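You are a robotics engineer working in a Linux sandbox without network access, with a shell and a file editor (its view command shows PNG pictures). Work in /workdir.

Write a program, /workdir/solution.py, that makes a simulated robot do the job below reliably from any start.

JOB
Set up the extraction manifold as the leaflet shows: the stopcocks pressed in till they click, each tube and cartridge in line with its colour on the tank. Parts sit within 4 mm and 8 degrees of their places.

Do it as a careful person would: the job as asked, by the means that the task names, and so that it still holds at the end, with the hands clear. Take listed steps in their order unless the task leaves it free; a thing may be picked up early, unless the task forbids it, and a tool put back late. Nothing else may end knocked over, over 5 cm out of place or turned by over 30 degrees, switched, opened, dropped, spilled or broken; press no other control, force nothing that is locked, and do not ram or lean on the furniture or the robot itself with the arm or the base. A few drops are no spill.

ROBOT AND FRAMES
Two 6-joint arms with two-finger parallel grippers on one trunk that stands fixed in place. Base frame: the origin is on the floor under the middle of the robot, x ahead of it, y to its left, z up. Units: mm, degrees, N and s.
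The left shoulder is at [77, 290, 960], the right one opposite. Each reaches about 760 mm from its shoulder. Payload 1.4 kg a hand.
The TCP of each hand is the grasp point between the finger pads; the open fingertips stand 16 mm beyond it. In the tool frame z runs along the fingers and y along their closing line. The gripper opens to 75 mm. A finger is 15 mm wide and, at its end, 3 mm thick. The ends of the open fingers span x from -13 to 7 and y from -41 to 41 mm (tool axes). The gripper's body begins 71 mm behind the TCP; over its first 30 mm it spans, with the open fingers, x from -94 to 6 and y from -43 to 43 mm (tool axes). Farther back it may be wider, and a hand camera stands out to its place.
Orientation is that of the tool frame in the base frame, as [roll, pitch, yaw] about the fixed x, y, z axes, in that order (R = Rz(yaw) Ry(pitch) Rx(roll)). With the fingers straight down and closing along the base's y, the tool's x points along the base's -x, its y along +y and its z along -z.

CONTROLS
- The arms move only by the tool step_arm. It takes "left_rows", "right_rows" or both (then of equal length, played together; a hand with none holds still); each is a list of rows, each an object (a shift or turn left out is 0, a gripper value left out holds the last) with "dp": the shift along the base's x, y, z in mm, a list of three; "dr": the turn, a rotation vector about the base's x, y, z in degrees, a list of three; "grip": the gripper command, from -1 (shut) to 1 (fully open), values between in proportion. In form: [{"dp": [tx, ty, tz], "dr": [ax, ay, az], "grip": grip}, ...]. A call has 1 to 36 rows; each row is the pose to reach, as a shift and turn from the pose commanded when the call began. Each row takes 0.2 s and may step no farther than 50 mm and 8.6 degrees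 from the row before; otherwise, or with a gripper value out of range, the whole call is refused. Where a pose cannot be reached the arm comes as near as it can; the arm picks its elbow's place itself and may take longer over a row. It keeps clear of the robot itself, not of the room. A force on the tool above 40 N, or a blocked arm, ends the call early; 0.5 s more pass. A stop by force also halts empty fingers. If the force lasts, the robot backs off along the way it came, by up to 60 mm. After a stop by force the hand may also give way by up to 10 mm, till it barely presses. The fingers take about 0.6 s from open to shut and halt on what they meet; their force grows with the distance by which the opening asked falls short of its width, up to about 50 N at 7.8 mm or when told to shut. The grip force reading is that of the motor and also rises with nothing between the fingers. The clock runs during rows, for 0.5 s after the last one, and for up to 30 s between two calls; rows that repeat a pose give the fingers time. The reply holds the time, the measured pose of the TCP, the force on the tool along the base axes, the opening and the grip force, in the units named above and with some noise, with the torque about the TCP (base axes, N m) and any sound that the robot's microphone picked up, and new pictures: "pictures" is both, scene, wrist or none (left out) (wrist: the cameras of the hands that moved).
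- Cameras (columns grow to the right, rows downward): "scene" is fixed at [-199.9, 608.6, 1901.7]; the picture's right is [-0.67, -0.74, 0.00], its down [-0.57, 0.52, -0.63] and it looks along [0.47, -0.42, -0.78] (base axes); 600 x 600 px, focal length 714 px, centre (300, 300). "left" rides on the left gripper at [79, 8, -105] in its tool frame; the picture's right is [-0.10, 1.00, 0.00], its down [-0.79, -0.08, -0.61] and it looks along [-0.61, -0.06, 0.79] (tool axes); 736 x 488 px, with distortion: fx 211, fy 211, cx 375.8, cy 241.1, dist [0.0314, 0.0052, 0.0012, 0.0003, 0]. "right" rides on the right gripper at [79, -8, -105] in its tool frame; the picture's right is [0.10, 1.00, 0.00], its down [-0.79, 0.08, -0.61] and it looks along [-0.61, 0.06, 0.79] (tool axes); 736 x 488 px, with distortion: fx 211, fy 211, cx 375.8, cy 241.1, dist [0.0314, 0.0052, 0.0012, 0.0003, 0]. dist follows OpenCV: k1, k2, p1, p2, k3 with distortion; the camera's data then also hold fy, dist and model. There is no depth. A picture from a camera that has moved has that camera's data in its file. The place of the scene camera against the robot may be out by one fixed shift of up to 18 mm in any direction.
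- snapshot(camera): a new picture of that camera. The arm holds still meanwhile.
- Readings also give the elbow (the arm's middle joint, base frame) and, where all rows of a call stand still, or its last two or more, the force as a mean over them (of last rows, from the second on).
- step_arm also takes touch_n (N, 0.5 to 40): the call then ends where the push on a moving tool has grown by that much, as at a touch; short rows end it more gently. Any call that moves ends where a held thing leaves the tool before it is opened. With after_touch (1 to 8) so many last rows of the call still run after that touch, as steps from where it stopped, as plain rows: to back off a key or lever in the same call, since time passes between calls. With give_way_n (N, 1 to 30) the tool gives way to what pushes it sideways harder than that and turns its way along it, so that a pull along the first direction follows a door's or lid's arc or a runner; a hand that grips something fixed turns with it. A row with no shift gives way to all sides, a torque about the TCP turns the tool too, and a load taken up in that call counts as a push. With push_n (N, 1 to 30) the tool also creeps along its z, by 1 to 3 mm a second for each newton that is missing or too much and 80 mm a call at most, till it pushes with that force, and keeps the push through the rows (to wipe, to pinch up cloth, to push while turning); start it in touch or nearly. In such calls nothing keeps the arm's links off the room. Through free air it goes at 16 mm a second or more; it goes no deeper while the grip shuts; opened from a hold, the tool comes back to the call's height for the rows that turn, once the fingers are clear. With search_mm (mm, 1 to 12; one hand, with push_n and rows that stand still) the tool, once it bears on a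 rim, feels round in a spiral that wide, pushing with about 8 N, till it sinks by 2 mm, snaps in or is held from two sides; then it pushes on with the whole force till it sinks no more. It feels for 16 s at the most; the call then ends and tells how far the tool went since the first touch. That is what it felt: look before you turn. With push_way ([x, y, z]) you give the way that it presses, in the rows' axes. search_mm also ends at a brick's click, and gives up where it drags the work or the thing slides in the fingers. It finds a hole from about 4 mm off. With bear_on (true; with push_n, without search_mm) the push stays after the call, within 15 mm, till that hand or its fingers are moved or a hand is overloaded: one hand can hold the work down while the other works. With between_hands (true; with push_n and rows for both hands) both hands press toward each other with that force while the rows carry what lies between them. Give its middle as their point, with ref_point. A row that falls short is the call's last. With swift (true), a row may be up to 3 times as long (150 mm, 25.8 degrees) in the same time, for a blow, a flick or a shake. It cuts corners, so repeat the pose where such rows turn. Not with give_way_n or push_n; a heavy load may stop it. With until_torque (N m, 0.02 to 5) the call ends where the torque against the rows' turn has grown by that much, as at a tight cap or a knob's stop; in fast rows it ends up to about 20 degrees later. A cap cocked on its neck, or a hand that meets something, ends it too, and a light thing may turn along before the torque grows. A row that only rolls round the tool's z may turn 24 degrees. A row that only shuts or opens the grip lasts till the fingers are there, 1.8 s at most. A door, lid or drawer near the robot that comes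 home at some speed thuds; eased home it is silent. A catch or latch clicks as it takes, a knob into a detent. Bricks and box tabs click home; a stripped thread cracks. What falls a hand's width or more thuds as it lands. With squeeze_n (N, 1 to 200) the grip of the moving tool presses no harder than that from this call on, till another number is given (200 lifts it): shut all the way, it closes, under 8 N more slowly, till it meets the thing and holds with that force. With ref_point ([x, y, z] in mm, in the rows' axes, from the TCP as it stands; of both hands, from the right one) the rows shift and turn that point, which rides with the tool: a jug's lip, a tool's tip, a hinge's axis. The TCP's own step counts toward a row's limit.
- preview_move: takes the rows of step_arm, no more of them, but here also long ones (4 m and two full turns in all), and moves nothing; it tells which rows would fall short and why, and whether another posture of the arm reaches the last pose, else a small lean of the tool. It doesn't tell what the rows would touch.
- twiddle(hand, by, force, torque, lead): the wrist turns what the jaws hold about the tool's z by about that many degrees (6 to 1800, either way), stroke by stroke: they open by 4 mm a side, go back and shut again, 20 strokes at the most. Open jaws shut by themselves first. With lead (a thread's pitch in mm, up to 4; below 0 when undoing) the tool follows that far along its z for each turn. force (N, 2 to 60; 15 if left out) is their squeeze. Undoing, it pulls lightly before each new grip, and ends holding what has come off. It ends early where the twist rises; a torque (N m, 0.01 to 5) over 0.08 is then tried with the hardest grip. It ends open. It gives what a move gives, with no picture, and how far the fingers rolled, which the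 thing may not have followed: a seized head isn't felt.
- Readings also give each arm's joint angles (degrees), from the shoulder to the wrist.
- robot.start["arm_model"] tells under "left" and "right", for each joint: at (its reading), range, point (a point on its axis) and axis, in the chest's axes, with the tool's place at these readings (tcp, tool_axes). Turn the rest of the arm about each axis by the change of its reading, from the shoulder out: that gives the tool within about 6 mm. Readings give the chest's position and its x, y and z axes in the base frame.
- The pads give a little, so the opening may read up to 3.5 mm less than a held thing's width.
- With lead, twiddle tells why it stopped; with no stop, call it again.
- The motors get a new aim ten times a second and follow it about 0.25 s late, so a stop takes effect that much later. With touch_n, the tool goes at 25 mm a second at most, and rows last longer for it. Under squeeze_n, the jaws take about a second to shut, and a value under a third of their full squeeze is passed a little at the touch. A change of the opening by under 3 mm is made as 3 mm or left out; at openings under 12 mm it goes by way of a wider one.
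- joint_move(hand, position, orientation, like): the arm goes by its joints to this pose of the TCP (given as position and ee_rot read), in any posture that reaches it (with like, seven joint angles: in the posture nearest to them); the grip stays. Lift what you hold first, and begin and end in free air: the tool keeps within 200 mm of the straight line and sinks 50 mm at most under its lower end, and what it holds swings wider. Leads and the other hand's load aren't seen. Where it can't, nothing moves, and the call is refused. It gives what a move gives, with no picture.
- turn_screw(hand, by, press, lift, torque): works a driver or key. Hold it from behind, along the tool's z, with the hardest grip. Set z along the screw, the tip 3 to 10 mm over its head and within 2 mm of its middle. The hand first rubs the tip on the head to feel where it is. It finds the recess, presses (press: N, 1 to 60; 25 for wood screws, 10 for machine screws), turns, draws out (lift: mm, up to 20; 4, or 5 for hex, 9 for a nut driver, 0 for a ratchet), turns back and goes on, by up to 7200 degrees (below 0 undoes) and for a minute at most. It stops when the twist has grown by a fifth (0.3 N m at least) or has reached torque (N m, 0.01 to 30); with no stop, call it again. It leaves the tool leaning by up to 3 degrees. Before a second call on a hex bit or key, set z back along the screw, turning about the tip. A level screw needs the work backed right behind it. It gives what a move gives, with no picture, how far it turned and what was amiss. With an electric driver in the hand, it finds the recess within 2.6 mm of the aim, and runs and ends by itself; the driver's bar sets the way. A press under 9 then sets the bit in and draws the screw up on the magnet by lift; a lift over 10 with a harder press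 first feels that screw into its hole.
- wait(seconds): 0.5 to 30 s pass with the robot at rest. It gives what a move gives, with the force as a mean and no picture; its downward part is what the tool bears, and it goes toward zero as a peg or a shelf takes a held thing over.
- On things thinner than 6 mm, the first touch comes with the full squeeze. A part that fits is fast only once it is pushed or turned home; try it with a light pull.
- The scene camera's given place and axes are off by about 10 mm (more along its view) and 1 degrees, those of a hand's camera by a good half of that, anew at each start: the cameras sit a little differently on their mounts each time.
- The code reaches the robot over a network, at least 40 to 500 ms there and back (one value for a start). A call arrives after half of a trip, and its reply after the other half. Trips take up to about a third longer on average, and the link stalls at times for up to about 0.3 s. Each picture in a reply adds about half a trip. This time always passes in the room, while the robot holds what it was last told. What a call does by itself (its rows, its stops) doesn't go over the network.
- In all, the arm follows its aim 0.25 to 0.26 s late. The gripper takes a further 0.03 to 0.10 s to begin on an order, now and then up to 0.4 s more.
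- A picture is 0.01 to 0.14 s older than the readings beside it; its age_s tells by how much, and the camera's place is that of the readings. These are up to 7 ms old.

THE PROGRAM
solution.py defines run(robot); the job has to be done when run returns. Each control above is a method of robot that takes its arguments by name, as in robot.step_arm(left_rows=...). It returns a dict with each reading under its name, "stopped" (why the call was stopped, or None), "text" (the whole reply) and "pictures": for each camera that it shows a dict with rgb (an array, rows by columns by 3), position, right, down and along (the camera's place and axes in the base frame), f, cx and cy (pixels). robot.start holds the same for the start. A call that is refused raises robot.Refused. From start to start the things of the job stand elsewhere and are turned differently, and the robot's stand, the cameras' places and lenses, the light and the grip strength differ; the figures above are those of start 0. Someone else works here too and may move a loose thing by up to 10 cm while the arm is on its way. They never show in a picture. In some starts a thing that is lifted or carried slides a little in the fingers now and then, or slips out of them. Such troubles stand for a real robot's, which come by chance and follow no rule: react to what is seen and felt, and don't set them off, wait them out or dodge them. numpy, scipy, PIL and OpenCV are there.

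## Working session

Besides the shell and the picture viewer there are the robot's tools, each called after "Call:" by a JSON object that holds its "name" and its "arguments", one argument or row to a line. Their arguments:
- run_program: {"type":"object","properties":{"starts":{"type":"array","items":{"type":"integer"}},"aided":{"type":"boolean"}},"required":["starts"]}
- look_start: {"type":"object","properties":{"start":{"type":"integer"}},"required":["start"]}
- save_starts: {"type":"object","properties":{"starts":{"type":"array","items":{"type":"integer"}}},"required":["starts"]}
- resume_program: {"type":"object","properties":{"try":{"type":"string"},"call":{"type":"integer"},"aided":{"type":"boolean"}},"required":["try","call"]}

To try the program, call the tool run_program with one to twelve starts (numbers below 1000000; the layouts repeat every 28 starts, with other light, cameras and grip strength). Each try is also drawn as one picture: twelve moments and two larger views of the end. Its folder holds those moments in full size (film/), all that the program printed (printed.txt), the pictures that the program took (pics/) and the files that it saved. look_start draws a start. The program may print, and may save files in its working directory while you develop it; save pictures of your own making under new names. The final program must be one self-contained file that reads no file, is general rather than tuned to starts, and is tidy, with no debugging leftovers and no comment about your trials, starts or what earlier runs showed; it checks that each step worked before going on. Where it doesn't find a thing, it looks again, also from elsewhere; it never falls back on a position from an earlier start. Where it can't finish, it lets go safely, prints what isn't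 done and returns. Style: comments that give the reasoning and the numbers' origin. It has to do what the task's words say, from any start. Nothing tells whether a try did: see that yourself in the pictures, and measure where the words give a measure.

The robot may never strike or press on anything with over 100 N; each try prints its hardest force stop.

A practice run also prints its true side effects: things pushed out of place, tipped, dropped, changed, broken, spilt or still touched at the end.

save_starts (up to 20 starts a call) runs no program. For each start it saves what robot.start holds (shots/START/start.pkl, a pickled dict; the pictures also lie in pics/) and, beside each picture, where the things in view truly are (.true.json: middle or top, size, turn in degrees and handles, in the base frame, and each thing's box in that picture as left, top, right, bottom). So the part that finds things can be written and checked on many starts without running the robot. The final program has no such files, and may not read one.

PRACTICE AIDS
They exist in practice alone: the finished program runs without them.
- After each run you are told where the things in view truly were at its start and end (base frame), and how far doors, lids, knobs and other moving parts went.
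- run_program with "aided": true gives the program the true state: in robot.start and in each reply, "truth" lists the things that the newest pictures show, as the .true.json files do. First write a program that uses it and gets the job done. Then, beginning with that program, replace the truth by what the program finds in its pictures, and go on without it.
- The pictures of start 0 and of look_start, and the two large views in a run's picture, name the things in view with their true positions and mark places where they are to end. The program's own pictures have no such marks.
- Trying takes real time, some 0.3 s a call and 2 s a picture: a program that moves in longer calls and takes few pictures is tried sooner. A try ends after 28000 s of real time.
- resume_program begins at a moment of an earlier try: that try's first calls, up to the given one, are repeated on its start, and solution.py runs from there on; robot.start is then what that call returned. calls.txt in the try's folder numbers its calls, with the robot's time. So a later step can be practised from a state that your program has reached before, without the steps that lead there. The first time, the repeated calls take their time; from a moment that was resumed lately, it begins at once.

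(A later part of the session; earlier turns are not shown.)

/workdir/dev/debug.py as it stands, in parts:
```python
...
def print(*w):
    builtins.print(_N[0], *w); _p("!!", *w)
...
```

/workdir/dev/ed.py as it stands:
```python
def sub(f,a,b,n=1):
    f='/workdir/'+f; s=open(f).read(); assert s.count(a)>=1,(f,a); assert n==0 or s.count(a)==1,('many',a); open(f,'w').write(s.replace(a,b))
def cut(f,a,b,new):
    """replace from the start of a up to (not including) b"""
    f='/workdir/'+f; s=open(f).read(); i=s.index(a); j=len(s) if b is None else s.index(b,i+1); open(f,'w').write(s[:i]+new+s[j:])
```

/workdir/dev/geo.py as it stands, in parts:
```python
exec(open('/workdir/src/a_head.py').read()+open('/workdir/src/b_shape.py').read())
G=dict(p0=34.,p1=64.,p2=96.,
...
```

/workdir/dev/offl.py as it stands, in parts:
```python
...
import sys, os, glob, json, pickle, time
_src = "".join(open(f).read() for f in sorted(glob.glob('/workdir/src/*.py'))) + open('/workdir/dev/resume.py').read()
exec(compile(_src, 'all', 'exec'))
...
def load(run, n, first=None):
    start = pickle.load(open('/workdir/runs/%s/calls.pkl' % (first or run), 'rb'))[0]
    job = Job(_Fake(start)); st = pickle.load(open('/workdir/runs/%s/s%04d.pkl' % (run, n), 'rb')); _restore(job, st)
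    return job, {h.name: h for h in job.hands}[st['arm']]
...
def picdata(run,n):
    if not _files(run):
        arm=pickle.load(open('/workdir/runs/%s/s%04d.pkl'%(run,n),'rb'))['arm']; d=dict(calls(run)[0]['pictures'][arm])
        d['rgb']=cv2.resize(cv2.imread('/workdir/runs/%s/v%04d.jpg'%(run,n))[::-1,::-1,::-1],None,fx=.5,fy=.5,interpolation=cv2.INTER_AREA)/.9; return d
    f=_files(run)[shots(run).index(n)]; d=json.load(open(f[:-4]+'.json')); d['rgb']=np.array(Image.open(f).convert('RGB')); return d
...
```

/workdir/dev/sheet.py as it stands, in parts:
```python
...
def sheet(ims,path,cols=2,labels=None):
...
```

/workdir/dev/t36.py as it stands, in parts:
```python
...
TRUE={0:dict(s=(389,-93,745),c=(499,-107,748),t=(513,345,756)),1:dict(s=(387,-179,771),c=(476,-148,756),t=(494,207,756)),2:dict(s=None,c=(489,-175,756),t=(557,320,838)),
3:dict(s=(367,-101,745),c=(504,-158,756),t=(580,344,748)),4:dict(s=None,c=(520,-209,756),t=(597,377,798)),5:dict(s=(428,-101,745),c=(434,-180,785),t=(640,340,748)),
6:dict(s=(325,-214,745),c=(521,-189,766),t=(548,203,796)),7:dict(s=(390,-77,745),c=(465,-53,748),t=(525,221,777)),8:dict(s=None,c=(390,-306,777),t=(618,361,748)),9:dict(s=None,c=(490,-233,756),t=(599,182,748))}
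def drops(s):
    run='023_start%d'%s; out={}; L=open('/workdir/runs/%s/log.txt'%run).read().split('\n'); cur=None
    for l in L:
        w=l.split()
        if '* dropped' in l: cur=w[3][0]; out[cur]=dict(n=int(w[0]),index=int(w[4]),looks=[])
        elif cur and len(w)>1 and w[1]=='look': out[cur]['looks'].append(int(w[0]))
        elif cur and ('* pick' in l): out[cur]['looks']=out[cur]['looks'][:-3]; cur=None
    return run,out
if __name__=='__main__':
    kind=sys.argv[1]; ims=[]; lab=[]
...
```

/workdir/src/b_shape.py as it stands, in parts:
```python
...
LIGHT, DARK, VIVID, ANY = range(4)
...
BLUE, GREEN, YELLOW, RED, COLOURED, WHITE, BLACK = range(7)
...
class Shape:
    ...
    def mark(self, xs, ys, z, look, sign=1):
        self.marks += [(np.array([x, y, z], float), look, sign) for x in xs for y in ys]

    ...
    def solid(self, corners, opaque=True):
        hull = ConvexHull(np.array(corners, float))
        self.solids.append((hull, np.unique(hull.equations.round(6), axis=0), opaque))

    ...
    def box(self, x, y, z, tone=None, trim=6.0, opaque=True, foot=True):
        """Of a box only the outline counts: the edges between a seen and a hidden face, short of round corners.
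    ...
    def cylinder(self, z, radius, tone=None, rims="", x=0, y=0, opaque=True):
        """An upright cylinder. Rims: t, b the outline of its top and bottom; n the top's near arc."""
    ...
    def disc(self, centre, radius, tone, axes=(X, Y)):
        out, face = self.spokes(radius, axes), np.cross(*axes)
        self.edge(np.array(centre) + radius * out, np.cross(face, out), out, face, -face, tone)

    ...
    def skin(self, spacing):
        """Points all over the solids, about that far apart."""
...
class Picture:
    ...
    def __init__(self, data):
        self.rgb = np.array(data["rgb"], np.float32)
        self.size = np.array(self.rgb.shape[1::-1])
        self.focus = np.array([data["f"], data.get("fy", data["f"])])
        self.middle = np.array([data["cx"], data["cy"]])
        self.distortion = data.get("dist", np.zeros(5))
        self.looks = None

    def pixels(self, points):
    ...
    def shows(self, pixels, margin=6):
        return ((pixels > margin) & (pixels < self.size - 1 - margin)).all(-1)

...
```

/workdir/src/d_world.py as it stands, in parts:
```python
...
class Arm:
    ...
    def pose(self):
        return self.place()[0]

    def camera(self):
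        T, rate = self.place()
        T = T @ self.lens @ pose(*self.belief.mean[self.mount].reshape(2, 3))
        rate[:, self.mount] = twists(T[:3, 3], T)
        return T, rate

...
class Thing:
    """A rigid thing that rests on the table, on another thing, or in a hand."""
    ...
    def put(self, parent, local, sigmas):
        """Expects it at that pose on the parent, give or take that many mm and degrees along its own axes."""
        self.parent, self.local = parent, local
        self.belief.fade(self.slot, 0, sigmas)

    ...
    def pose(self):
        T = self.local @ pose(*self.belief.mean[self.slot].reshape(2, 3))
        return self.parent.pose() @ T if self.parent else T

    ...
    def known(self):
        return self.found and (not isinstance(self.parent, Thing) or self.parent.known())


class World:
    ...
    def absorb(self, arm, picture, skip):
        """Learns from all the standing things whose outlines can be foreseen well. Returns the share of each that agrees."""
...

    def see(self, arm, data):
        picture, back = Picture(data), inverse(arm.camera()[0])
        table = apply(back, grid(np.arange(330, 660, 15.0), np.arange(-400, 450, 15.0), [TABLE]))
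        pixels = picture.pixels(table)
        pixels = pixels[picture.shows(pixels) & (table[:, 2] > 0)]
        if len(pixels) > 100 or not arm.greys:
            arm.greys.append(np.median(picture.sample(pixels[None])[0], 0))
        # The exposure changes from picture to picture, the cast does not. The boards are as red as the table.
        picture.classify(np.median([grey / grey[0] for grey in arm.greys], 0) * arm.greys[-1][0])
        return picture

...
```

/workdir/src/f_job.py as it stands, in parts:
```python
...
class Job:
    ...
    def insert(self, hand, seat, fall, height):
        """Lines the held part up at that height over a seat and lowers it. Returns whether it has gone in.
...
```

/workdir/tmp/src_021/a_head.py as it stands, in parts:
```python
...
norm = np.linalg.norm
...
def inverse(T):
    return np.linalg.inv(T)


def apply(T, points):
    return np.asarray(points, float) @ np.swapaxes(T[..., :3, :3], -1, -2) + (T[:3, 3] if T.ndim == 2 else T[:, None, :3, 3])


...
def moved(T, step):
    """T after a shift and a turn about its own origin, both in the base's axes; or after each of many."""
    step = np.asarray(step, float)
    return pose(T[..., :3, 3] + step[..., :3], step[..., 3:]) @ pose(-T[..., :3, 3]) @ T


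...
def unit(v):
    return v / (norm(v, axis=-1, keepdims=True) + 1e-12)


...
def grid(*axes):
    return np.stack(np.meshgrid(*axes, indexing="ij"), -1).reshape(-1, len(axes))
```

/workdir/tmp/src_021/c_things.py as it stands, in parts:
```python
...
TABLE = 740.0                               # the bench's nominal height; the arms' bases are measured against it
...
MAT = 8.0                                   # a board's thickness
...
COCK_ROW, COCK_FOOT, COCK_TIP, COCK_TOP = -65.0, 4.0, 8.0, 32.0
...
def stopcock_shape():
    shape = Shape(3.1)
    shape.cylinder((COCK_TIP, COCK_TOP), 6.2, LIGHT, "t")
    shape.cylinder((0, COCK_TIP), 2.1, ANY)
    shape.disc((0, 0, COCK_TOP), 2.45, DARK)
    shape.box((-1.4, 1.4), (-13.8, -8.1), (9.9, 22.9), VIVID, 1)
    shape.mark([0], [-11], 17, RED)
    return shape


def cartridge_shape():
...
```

View /workdir/tmp/s1.png

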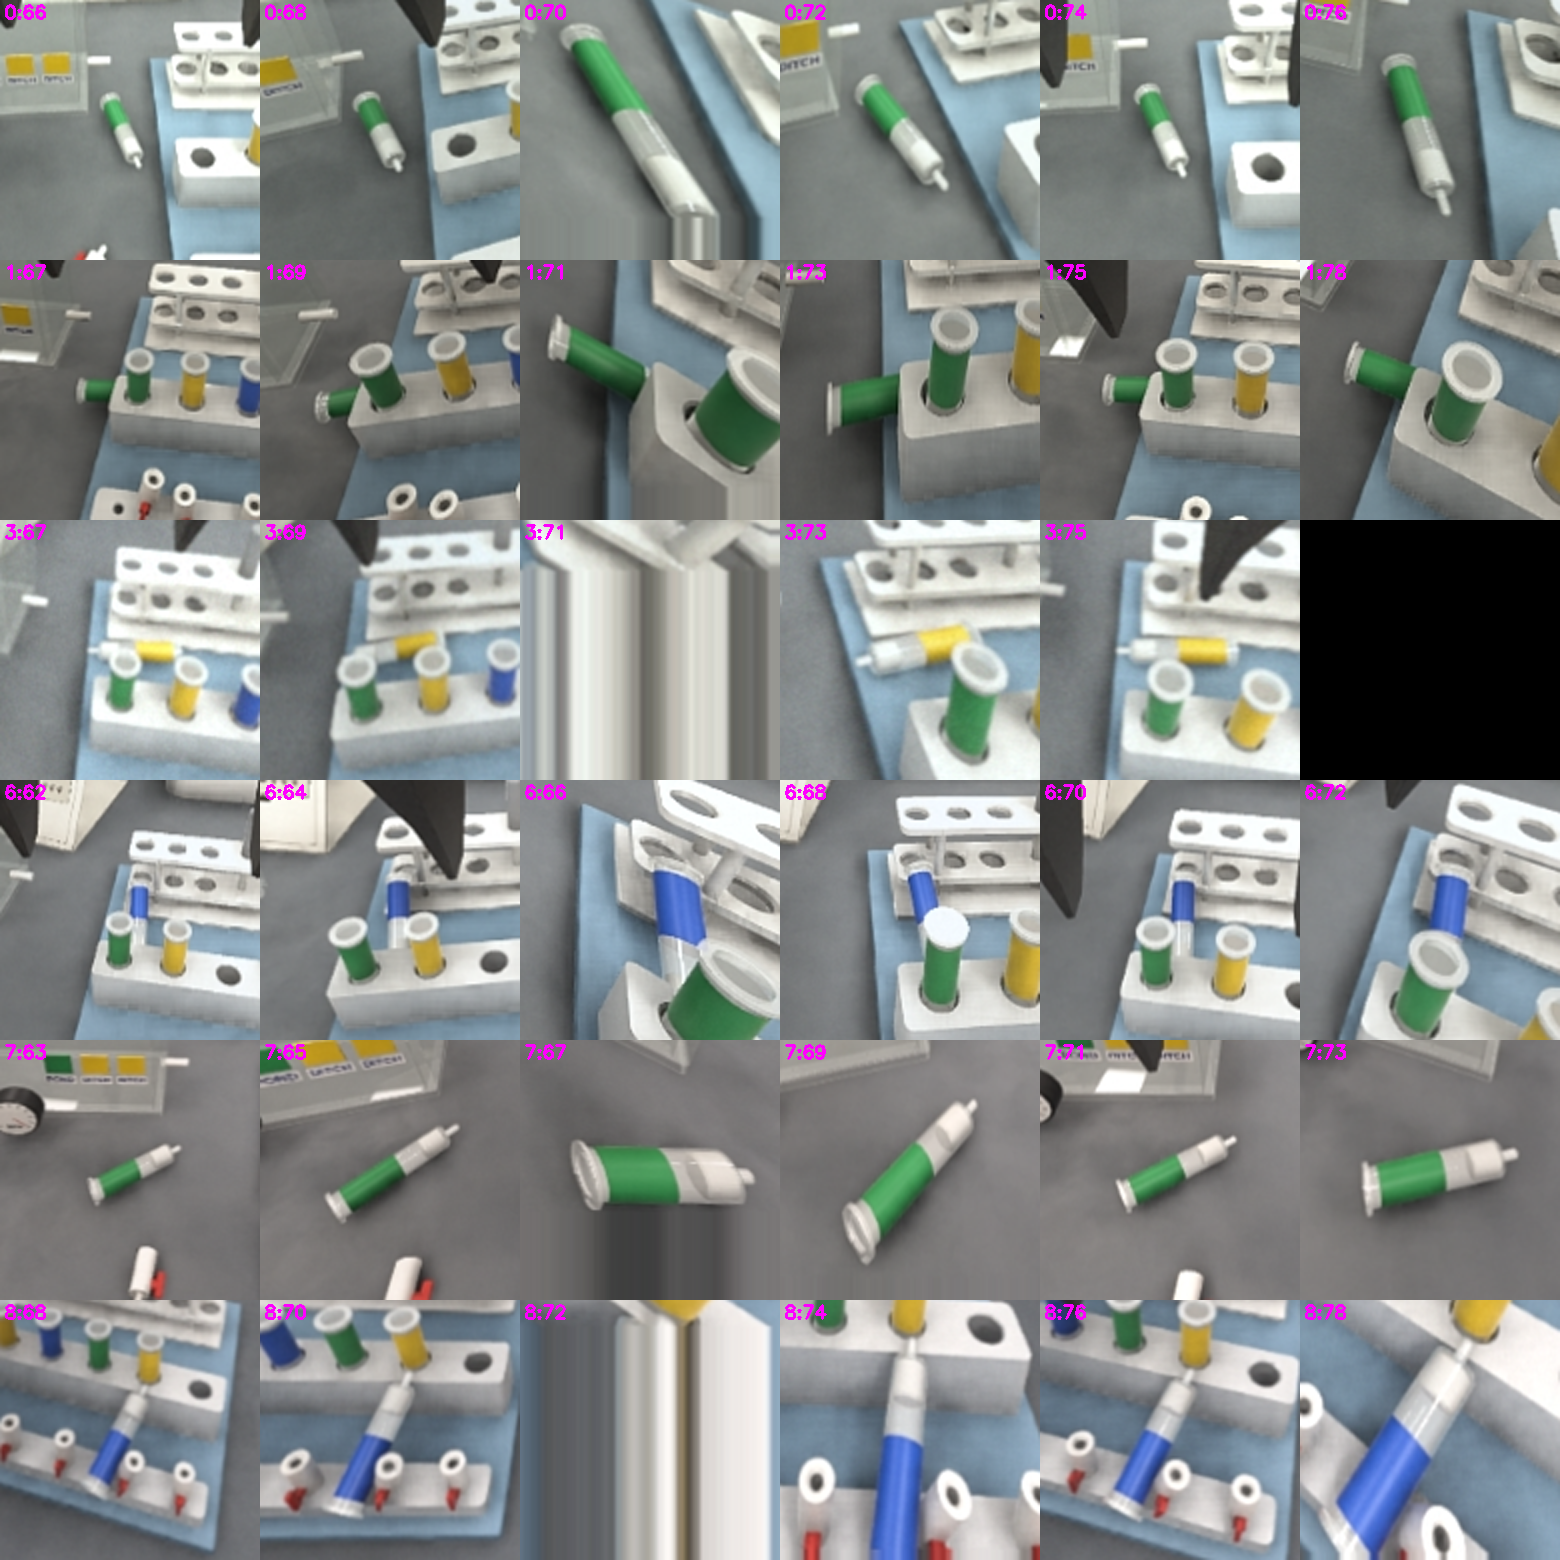

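View /workdir/tmp/s0.png

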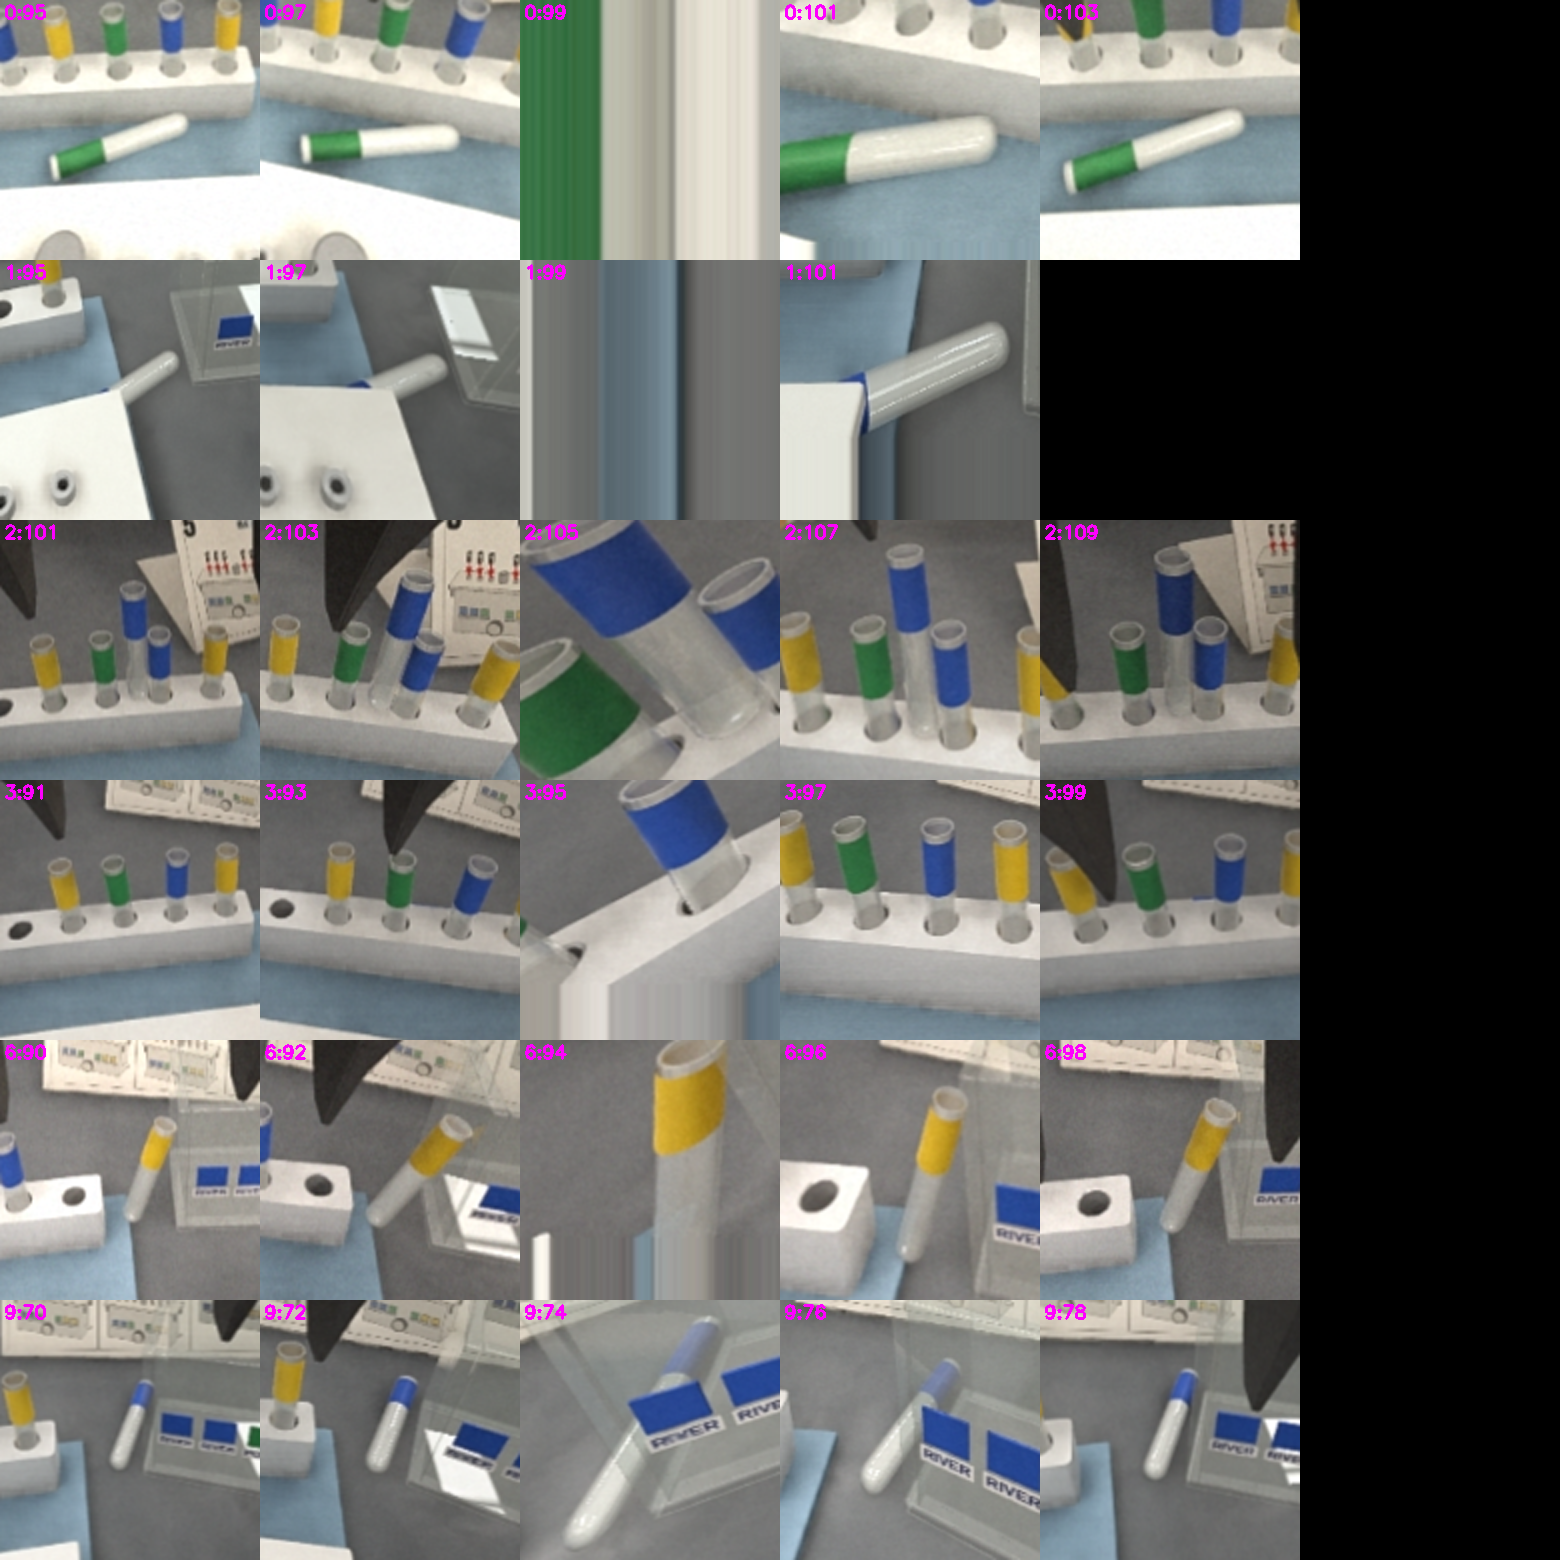

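```bash
cd /workdir/dev; export OMP_NUM_THREADS=1 OPENBLAS_NUM_THREADS=1; cp -r ../src ../tmp/src_023; df -h /workdir | tail -1; ls ../runs/021_start124/pics | wc -l; cat > /tmp/e1.py <<'EOF'
import sys; sys.path.insert(0,'/workdir/dev')
from ed import *
sub('src/d_world.py','''    def see(self, arm, data):''','''    def unexplained(self, picture, look):
        """Maps of the white and of the colour in a picture that come in small patches and belong to nothing known."""
        maps = [cv2.GaussianBlur(m, (0, 0), 1) - cv2.GaussianBlur(m, (0, 0), 12) for m in picture.looks[[WHITE, look]]]
        for thing in filter(Thing.known, self.things):
            for hull, _, opaque in thing.shape.solids:
                corners = apply(thing.pose(), hull.points)
                seen = apply(inverse(picture.camera), corners)
                # The boards hide nothing, and of the rest only the labels and the small parts have any colour.
                if opaque and corners[:, 2].max() > TABLE + MAT + 3 and seen[:, 2].min() > 20:
                    outline = cv2.convexHull(picture.pixels(seen).round().astype(np.int32))
                    for blanked in maps[:1 + (COLOURED in [mark[1] for mark in thing.shape.marks] or thing.small)]:
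                        cv2.fillConvexPoly(blanked, outline, 0)
                        cv2.polylines(blanked, [outline], True, 0, 5)
        return np.array(maps)

    def hunt(self, part, pictures):
        """Where a fallen part may be, any way up: the poses at which it covers most of what is unexplained."""
        (mark, look, _), = part.shape.marks
        maps = [self.unexplained(picture, look if look == RED else part.colour()) for picture in pictures]

        def cover(places, layers):
            total = 0
            for picture, both in zip(pictures, maps):
                pixels = picture.pixels(apply(inverse(picture.camera), places))
                column, row = np.moveaxis(np.clip(pixels.round(), 0, picture.size - 1).astype(int), -1, 0)
                total = total + picture.shows(pixels) * both[layers, row, column]
            return total

        # Its colour is where the lines of sight from two pictures or more meet.
        places = grid(np.arange(280, 670, 4.0), part.pose()[1, 3] + np.arange(-280, 281, 4.0), TABLE + np.arange(2, 180, 4.0))
        colour = cover(places, 1)
        places = places[np.argsort(-colour)[:min((colour > 1).sum(), 400)]]
        if not len(places):
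            return []
        # Its coloured piece is its first solid. Both pieces count alike, whatever their size.
        points = part.shape.skin(7)
        layers = (points @ part.shape.solids[0][1][:, :3].T + part.shape.solids[0][1][:, 3]).max(1) < 0.5
        weights = np.where(layers, 1 / layers.sum(), 1 / (~layers).sum())
        poses = pose(self.random.choice(places, 3000), Rotation.random(3000, self.random).as_rotvec(degrees=True))
        for count, size in zip(np.geomspace(3000, 20, 25).astype(int), np.geomspace(8, 0.5, 25)):
            trials = moved(poses[:count], self.random.normal(size=(3000 // count, count, 6)) * size * (0.4, 0.4, 0.4, 3, 3, 3))
            trials[0] = poses[:count]
            scores = (cover(apply(trials.reshape(-1, 4, 4), points - mark), layers.astype(int)) @ weights).reshape(-1, count)
            poses = trials[scores.argmax(0), np.arange(count)][np.argsort(-scores.max(0))]
        self.scores = np.sort(scores.max(0))[::-1] / len(pictures)
        return poses @ pose(-mark)

    def see(self, arm, data):''')
sub('src/b_shape.py','''        self.looks = None
''','''        self.looks = self.camera = None
''')
sub('src/c_things.py','''    shape.cylinder((COCK_TIP, COCK_TOP), 6.2, LIGHT, "t")
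    shape.cylinder((0, COCK_TIP), 2.1, ANY)
    shape.disc((0, 0, COCK_TOP), 2.45, DARK)
    shape.box((-1.4, 1.4), (-13.8, -8.1), (9.9, 22.9), VIVID, 1)
''','''    shape.box((-1.4, 1.4), (-13.8, -8.1), (9.9, 22.9), VIVID, 1)
    shape.cylinder((COCK_TIP, COCK_TOP), 6.2, LIGHT, "t")
    shape.cylinder((0, COCK_TIP), 2.1, ANY)
    shape.disc((0, 0, COCK_TOP), 2.45, DARK)
''')
EOF
python /tmp/e1.py; cat > t37.py <<'EOF'
"""hunt offline: t37.py nviews kind start..."""
from t36 import *
def case(s,kind,nv,verbose=True):
    run,d=drops(s)
    if kind not in d: return
    pics=[]; looks=d[kind]['looks']
    for n in looks[:nv]:
        job,arm=load(run,n); W=job.world; pic=W.see(arm,picdata(run,n)); W.absorb(arm,pic,[]); pic.camera=arm.camera()[0]; pics.append(pic)
    part=W.things[d[kind]['index']]; t=time.time(); P=W.hunt(part,pics)
    if not len(P): print(s,kind,'none'); return job,arm,part,pics,None
    mid=apply(P[0],(0,0,{'s':16,'c':37.5,'t':50}[kind])); tr=TRUE[s][kind]
    print(s,kind,'mid',mid.round(),'err',(mid-tr).round() if tr else '','axis',P[0][:3,2].round(2),'y',P[0][:3,1].round(2) if kind=='s' else '','score',W.scores[[0,5,-1]],'%.1fs'%(time.time()-t),flush=True)
    return job,arm,part,pics,P[0]
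if __name__=='__main__':
    ims=[];lab=[]
    for kind in sys.argv[2]:
      for s in map(int,sys.argv[3:]):
        r=case(s,kind,int(sys.argv[1]))
        if not r or r[4] is None: continue
        job,arm,part,pics,T=r; part.put(None,T,[1]*6); part.found=True
        for pic in pics[:2]:
            c=pic.pixels(apply(inverse(pic.camera)@T,(0,0,{'s':16,'c':37.5,'t':50}[kind]))); h=30 if kind=='s' else 65; k=150/h/2
            im=cv2.resize(cv2.getRectSubPix((pic.rgb*.9).clip(0,255).astype(np.uint8),(2*h,2*h),tuple(map(float,c))),(150,150),interpolation=cv2.INTER_CUBIC)
            for hull,_,_ in part.shape.solids:
                p=(pic.pixels(apply(inverse(pic.camera)@T,hull.points))-c)*k+74.5; cv2.polylines(im,[cv2.convexHull(p.round().astype(np.int32))],True,(255,0,255),1)
            ims.append(np.ascontiguousarray(im[::-1,::-1])); lab.append('%s%d'%(kind,s))
    sheet(ims,'/workdir/tmp/s0.png',10,lab)
EOF
python t37.py 4 sct 0 1 2 3 4 5 6 7 8 9
```

```text
/dev/vda        252G   12G   70G  15% /
476
0 s mid [389. -93. 746.] err [ 0. -0.  1.] axis [ 0.62  0.11 -0.78] y [ 0.17 -0.98 -0.01] score [1.04 1.04 1.03] 2.2s
1 s mid [ 359. -418.  913.] err [ -28. -239.  142.] axis [-0.16  0.11  0.98] y [-0.48  0.86 -0.18] score [0.35 0.35 0.35] 2.1s
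2 s mid [310. -96. 733.] err  axis [-0.12 -0.34  0.93] y [-0.98 -0.08 -0.16] score [0.61 0.61 0.6 ] 2.2s
3 s mid [ 370. -101.  745.] err [ 3. -0.  0.] axis [-0.66  0.07  0.75] y [0.38 0.89 0.25] score [0.98 0.98 0.98] 2.1s
4 s mid [ 435. -382.  931.] err  axis [-0.28  0.86  0.43] y [ 0.23 -0.38  0.9 ] score [0.45 0.45 0.44] 2.2s
5 s mid [ 427. -103.  748.] err [-1. -2.  3.] axis [ 0.61  0.02 -0.79] y [ 0.61 -0.66  0.45] score [1.04 1.03 1.03] 2.2s
6 s mid [ 314. -215.  742.] err [-11.  -1.  -3.] axis [-0.41  0.07  0.91] y [0.3  0.95 0.07] score [0.72 0.72 0.71] 2.3s
7 s mid [398. -79. 747.] err [ 8. -2.  2.] axis [ 0.68  0.01 -0.74] y [0.42 0.82 0.39] score [0.72 0.72 0.71] 2.4s
8 s mid [ 317. -155.  743.] err  axis [ 0.44 -0.15 -0.88] y [0.89 0.17 0.42] score [0.68 0.68 0.67] 2.6s
0 c mid [503. -99. 750.] err [4. 8. 2.] axis [ 0.91  0.32 -0.25] y  score [0.72 0.71 0.7 ] 6.5s
1 c mid [ 468. -121.  762.] err [-8. 27.  6.] axis [ 0.61 -0.27 -0.75] y  score [0.44 0.44 0.44] 6.5s
2 c mid [ 497. -180.  742.] err [  8.  -5. -14.] axis [ 0.26 -0.85 -0.45] y  score [0.16 0.15 0.14] 6.6s
3 c mid [ 511. -167.  749.] err [ 7. -9. -7.] axis [ 0.36 -0.84 -0.41] y  score [0.36 0.36 0.36] 6.4s
4 c mid [ 527. -199.  744.] err [  7.  10. -12.] axis [-0.64  0.01  0.77] y  score [0.49 0.48 0.47] 6.4s
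5 c mid [ 426. -178.  775.] err [ -8.   2. -10.] axis [ 0.38 -0.01 -0.93] y  score [0.21 0.21 0.21] 6.3s
6 c mid [ 542. -199.  763.] err [ 21. -10.  -3.] axis [-0.77  0.1   0.63] y  score [0.62 0.62 0.62] 6.5s
7 c mid [471. -58. 743.] err [ 6. -5. -5.] axis [-0.67  0.73  0.14] y  score [0.71 0.7  0.69] 6.7s
8 c mid [ 634. -370.  879.] err [244. -64. 102.] axis [-0.19 -0.14  0.97] y  score [0.32 0.31 0.25] 6.4s
9 c mid [ 498. -264.  763.] err [  8. -31.   7.] axis [ 0.53  0.46 -0.71] y  score [0.39 0.39 0.38] 6.9s
0 t mid [515. 364. 734.] err [  2.  19. -22.] axis [-0.55  0.53  0.65] y  score [0.56 0.56 0.55] 10.2s
1 t mid [685. -10. 881.] err [ 191. -217.  125.] axis [-0.71  0.27  0.65] y  score [0.24 0.23 0.22] 9.4s
2 t mid [549. 312. 892.] err [-8. -8. 54.] axis [ 0.36  0.16 -0.92] y  score [0.48 0.47 0.47] 10.8s
3 t none
4 t mid [589. 363. 846.] err [ -8. -14.  48.] axis [ 0.7   0.02 -0.72] y  score [0.52 0.52 0.51] 9.8s
5 t mid [655. 335. 726.] err [ 15.  -5. -22.] axis [-0.57 -0.69  0.44] y  score [0.42 0.42 0.4 ] 9.8s
6 t mid [520. 186. 838.] err [-28. -17.  42.] axis [ 0.76 -0.02 -0.65] y  score [0.54 0.54 0.53] 10.8s
7 t mid [513. 218. 807.] err [-12.  -3.  30.] axis [ 0.7   0.38 -0.61] y  score [0.33 0.33 0.31] 11.5s
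8 t mid [623. 365. 759.] err [ 5.  4. 11.] axis [ 0.86 -0.1  -0.51] y  score [0.54 0.54 0.53] 10.2s
9 t mid [619. 176. 745.] err [20. -6. -3.] axis [ 0.92 -0.39 -0.07] y  score [0.58 0.58 0.57] 9.7s
```

View /workdir/tmp/s0.png

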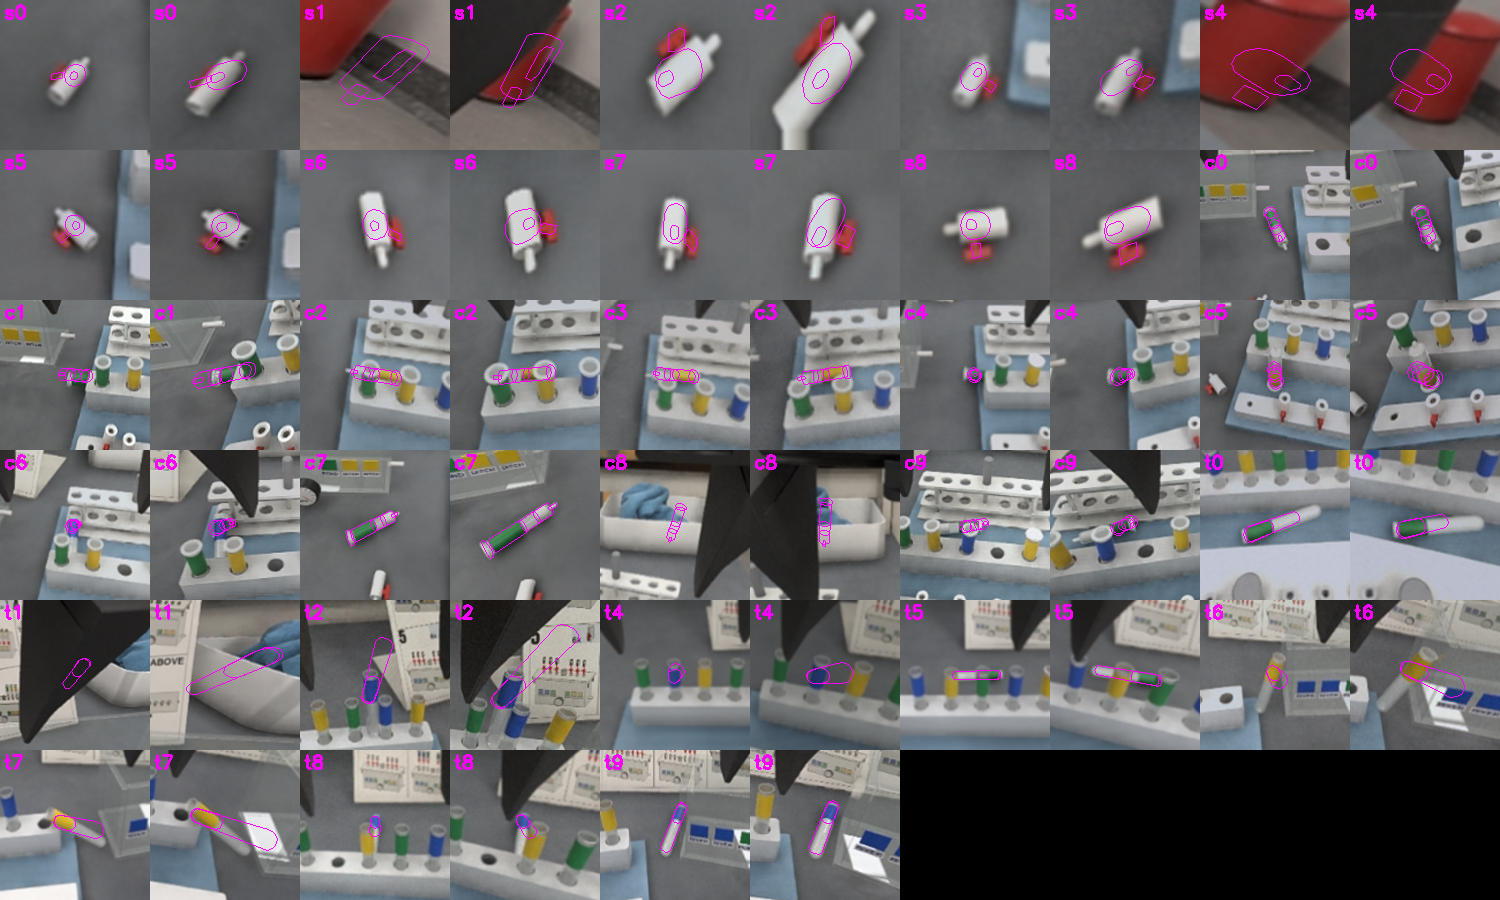

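```bash
cd /workdir/dev; export OMP_NUM_THREADS=1 OPENBLAS_NUM_THREADS=1; cat > /tmp/e1.py <<'EOF'
import sys; sys.path.insert(0,'/workdir/dev')
from ed import *
cut('src/d_world.py','''    def unexplained(self''','''    def see(self, arm, data):''','''    def unexplained(self, picture, look):
        """Maps of the white and of one colour in a picture: above 0 in small patches, below 0 where there is none,
        and 0 in large areas and wherever something known could account for it or hide it."""
        maps = [cv2.GaussianBlur(m, (0, 0), 1) - 0.7 * cv2.GaussianBlur(m, (0, 0), 15) - 0.3
                for m in picture.looks[[WHITE, look]]]
        for thing in filter(Thing.known, self.things):
            coloured = any(look <= COLOURED and sign > 0 for _, look, sign in thing.shape.marks)
            for hull, _, opaque in thing.shape.solids:
                corners = apply(thing.pose(), hull.points)
                seen = apply(inverse(picture.camera), corners)
                if opaque and corners[:, 2].max() > TABLE + MAT + 3 and seen[:, 2].min() > 20:
                    outline = cv2.convexHull(picture.pixels(seen).round().astype(np.int32))
                    mask = cv2.polylines(cv2.fillConvexPoly(np.zeros_like(maps[0]), outline, 1), [outline], True, 1, 3) > 0
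                    # A colour in front of something white still counts.
                    maps[0][mask], maps[1][mask] = 0, 0 if coloured else maps[1][mask].clip(0)
        return np.array(maps)

    def hunt(self, part, pictures):
        """Where a fallen part may be, any way up: the pose in which it covers most of what is unexplained."""
        (mark, look, _), = part.shape.marks
        maps = [self.unexplained(picture, look if look == RED else part.colour()) for picture in pictures]

        def cover(places, layers):
            for picture, both in zip(pictures, maps):
                pixels = picture.pixels(apply(inverse(picture.camera), places))
                column, row = np.moveaxis(np.clip(pixels.round(), 0, picture.size - 1).astype(int), -1, 0)
                yield picture.shows(pixels) * both[layers, row, column]

        # Its coloured piece, which is its first solid, is where the lines of sight from two pictures or more meet.
        places = grid(np.arange(280, 650, 4.0), part.pose()[1, 3] + np.arange(-280, 281, 4.0), TABLE + np.arange(2, 180, 4.0))
        colour = sum(cover(places, 1))
        places = places[np.argsort(-colour)[:min((colour > 0.6).sum(), 1000)]]
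        if not len(places):
            return []
        points = part.shape.skin(7)[::2 if look != RED else 1]
        layers = ((points @ part.shape.solids[0][1][:, :3].T + part.shape.solids[0][1][:, 3]).max(1) < 0.5).astype(int)
        weights = 1 / np.bincount(layers)[layers]

        def score(poses):
            places = apply(poses, points - mark)
            # From the side it covers four times as much of a picture as end on. It rests as low as it can.
            areas = [0.3 + norm(np.cross(poses[:, :3, 2], unit(poses[:, :3, 3] - picture.camera[:3, 3])), axis=1) for picture in pictures]
            heights = places[..., 2] - TABLE
            return (sum(area * (values @ weights) for area, values in zip(areas, cover(places, layers))) / len(pictures)
                    - 0.001 * heights.mean(1) + 0.03 * heights.min(1).clip(max=0))

        poses = pose(self.random.choice(places, 3000), Rotation.random(3000, self.random).as_rotvec(degrees=True))
        for count, size in zip(np.geomspace(3000, 20, 25).astype(int), np.geomspace(8, 0.5, 25)):
            trials = moved(poses[:count], self.random.normal(size=(3000 // count, count, 6)) * size * (0.4, 0.4, 0.4, 3, 3, 3))
            trials[0] = poses[:count]
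            scores = score(trials.reshape(-1, 4, 4)).reshape(-1, count)
            poses = trials[scores.argmax(0), np.arange(count)][np.argsort(-scores.max(0))]
        self.scores = np.sort(scores.max(0))[::-1]
        return poses @ pose(-mark)

''')
EOF
python /tmp/e1.py; python t37.py 6 sct 0 1 2 3 4 5 6 7 8 9
```

```text
0 s mid [389. -92. 749.] err [-0.  1.  4.] axis [-0.87  0.35  0.34] y [-0.18 -0.88  0.43] score [0.42 0.41 0.4 ] 3.5s
1 s mid [ 380. -177.  757.] err [ -7.   2. -14.] axis [-0.44  0.79 -0.42] y [-0.7  -0.01  0.71] score [0.19 0.18 0.16] 3.6s
2 s mid [306. -97. 750.] err  axis [ 0.45 -0.71  0.54] y [-0.88 -0.26  0.39] score [0.35 0.34 0.34] 3.6s
3 s mid [ 368. -102.  748.] err [ 1. -1.  3.] axis [-0.92  0.3   0.25] y [0.38 0.85 0.37] score [0.61 0.6  0.6 ] 3.5s
4 s mid [ 441. -392.  917.] err  axis [ 0.25 -0.49  0.83] y [ 0.51 -0.66 -0.55] score [-0.08 -0.09 -0.1 ] 3.1s
5 s mid [ 420. -104.  754.] err [-8. -3.  9.] axis [0.09 0.64 0.76] y [ 0.23 -0.76  0.61] score [0.58 0.58 0.57] 3.7s
6 s mid [ 310. -216.  749.] err [-15.  -2.   4.] axis [ 0.97  0.16 -0.21] y [-0.06  0.92  0.39] score [0.41 0.41 0.4 ] 4.0s
7 s mid [393. -79. 750.] err [ 3. -2.  5.] axis [ 0.97 -0.05 -0.25] y [0.14 0.92 0.37] score [0.41 0.4  0.4 ] 3.8s
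8 s mid [ 313. -158.  753.] err  axis [ 0.34 -0.82 -0.47] y [ 0.81 -0.01  0.59] score [0.38 0.38 0.37] 3.8s
0 c mid [ 498. -100.  751.] err [-1.  7.  3.] axis [ 0.9   0.43 -0.03] y  score [0.27 0.26 0.24] 5.4s
1 c mid [ 476. -148.  754.] err [-0. -0. -2.] axis [-0.08  1.    0.02] y  score [0.26 0.25 0.24] 5.4s
2 c mid [ 489. -181.  752.] err [-0. -6. -4.] axis [-0.07 -1.   -0.04] y  score [0.12 0.1  0.09] 5.4s
3 c mid [ 508. -165.  755.] err [ 4. -7. -1.] axis [ 0.16 -0.98 -0.11] y  score [0.25 0.24 0.22] 4.6s
4 c mid [ 516. -224.  754.] err [ -4. -15.  -2.] axis [0.08 0.99 0.07] y  score [0.27 0.26 0.25] 4.3s
5 c mid [ 455. -164.  760.] err [ 21.  16. -25.] axis [-0.78 -0.57 -0.26] y  score [0.11 0.1  0.09] 5.3s
6 c mid [ 508. -198.  767.] err [-13.  -9.   1.] axis [0.93 0.08 0.35] y  score [0.43 0.43 0.42] 5.4s
7 c mid [468. -62. 750.] err [ 3. -9.  2.] axis [-0.62  0.78  0.08] y  score [0.37 0.37 0.35] 5.6s
8 c mid [ 387. -301.  775.] err [-3.  5. -2.] axis [-0.79  0.39 -0.48] y  score [0.25 0.25 0.24] 5.7s
9 c mid [ 500. -236.  752.] err [10. -3. -4.] axis [ 0.22 -0.97  0.03] y  score [0.13 0.12 0.1 ] 5.4s
0 t mid [512. 348. 749.] err [-1.  3. -7.] axis [-0.31  0.95 -0.  ] y  score [0.37 0.34 0.31] 5.7s
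1 t mid [478. 257. 760.] err [-16.  50.   4.] axis [ 0.03 -0.97  0.23] y  score [ 0.   -0.   -0.02] 4.7s
2 t mid [542. 303. 832.] err [-15. -17.  -6.] axis [0.48 0.36 0.8 ] y  score [0.18 0.18 0.15] 5.7s
3 t none
4 t mid [607. 363. 790.] err [ 10. -14.  -8.] axis [ 0.03 -0.01  1.  ] y  score [0.3  0.29 0.27] 4.7s
5 t mid [633. 349. 749.] err [-7.  9.  1.] axis [-0.16 -0.99 -0.02] y  score [0.19 0.18 0.14] 5.7s
6 t mid [549. 165. 792.] err [  1. -38.  -4.] axis [-0.2   0.56  0.81] y  score [0.04 0.03 0.02] 5.8s
7 t mid [547. 270. 782.] err [22. 49.  5.] axis [-0.16 -0.99  0.04] y  score [0.29 0.28 0.27] 4.7s
8 t mid [612. 368. 748.] err [-6.  7.  0.] axis [ 0.98 -0.19 -0.01] y  score [0.26 0.25 0.23] 6.1s
9 t mid [613. 176. 749.] err [14. -6.  1.] axis [ 0.94 -0.35 -0.02] y  score [0.2  0.19 0.18] 6.3s
```

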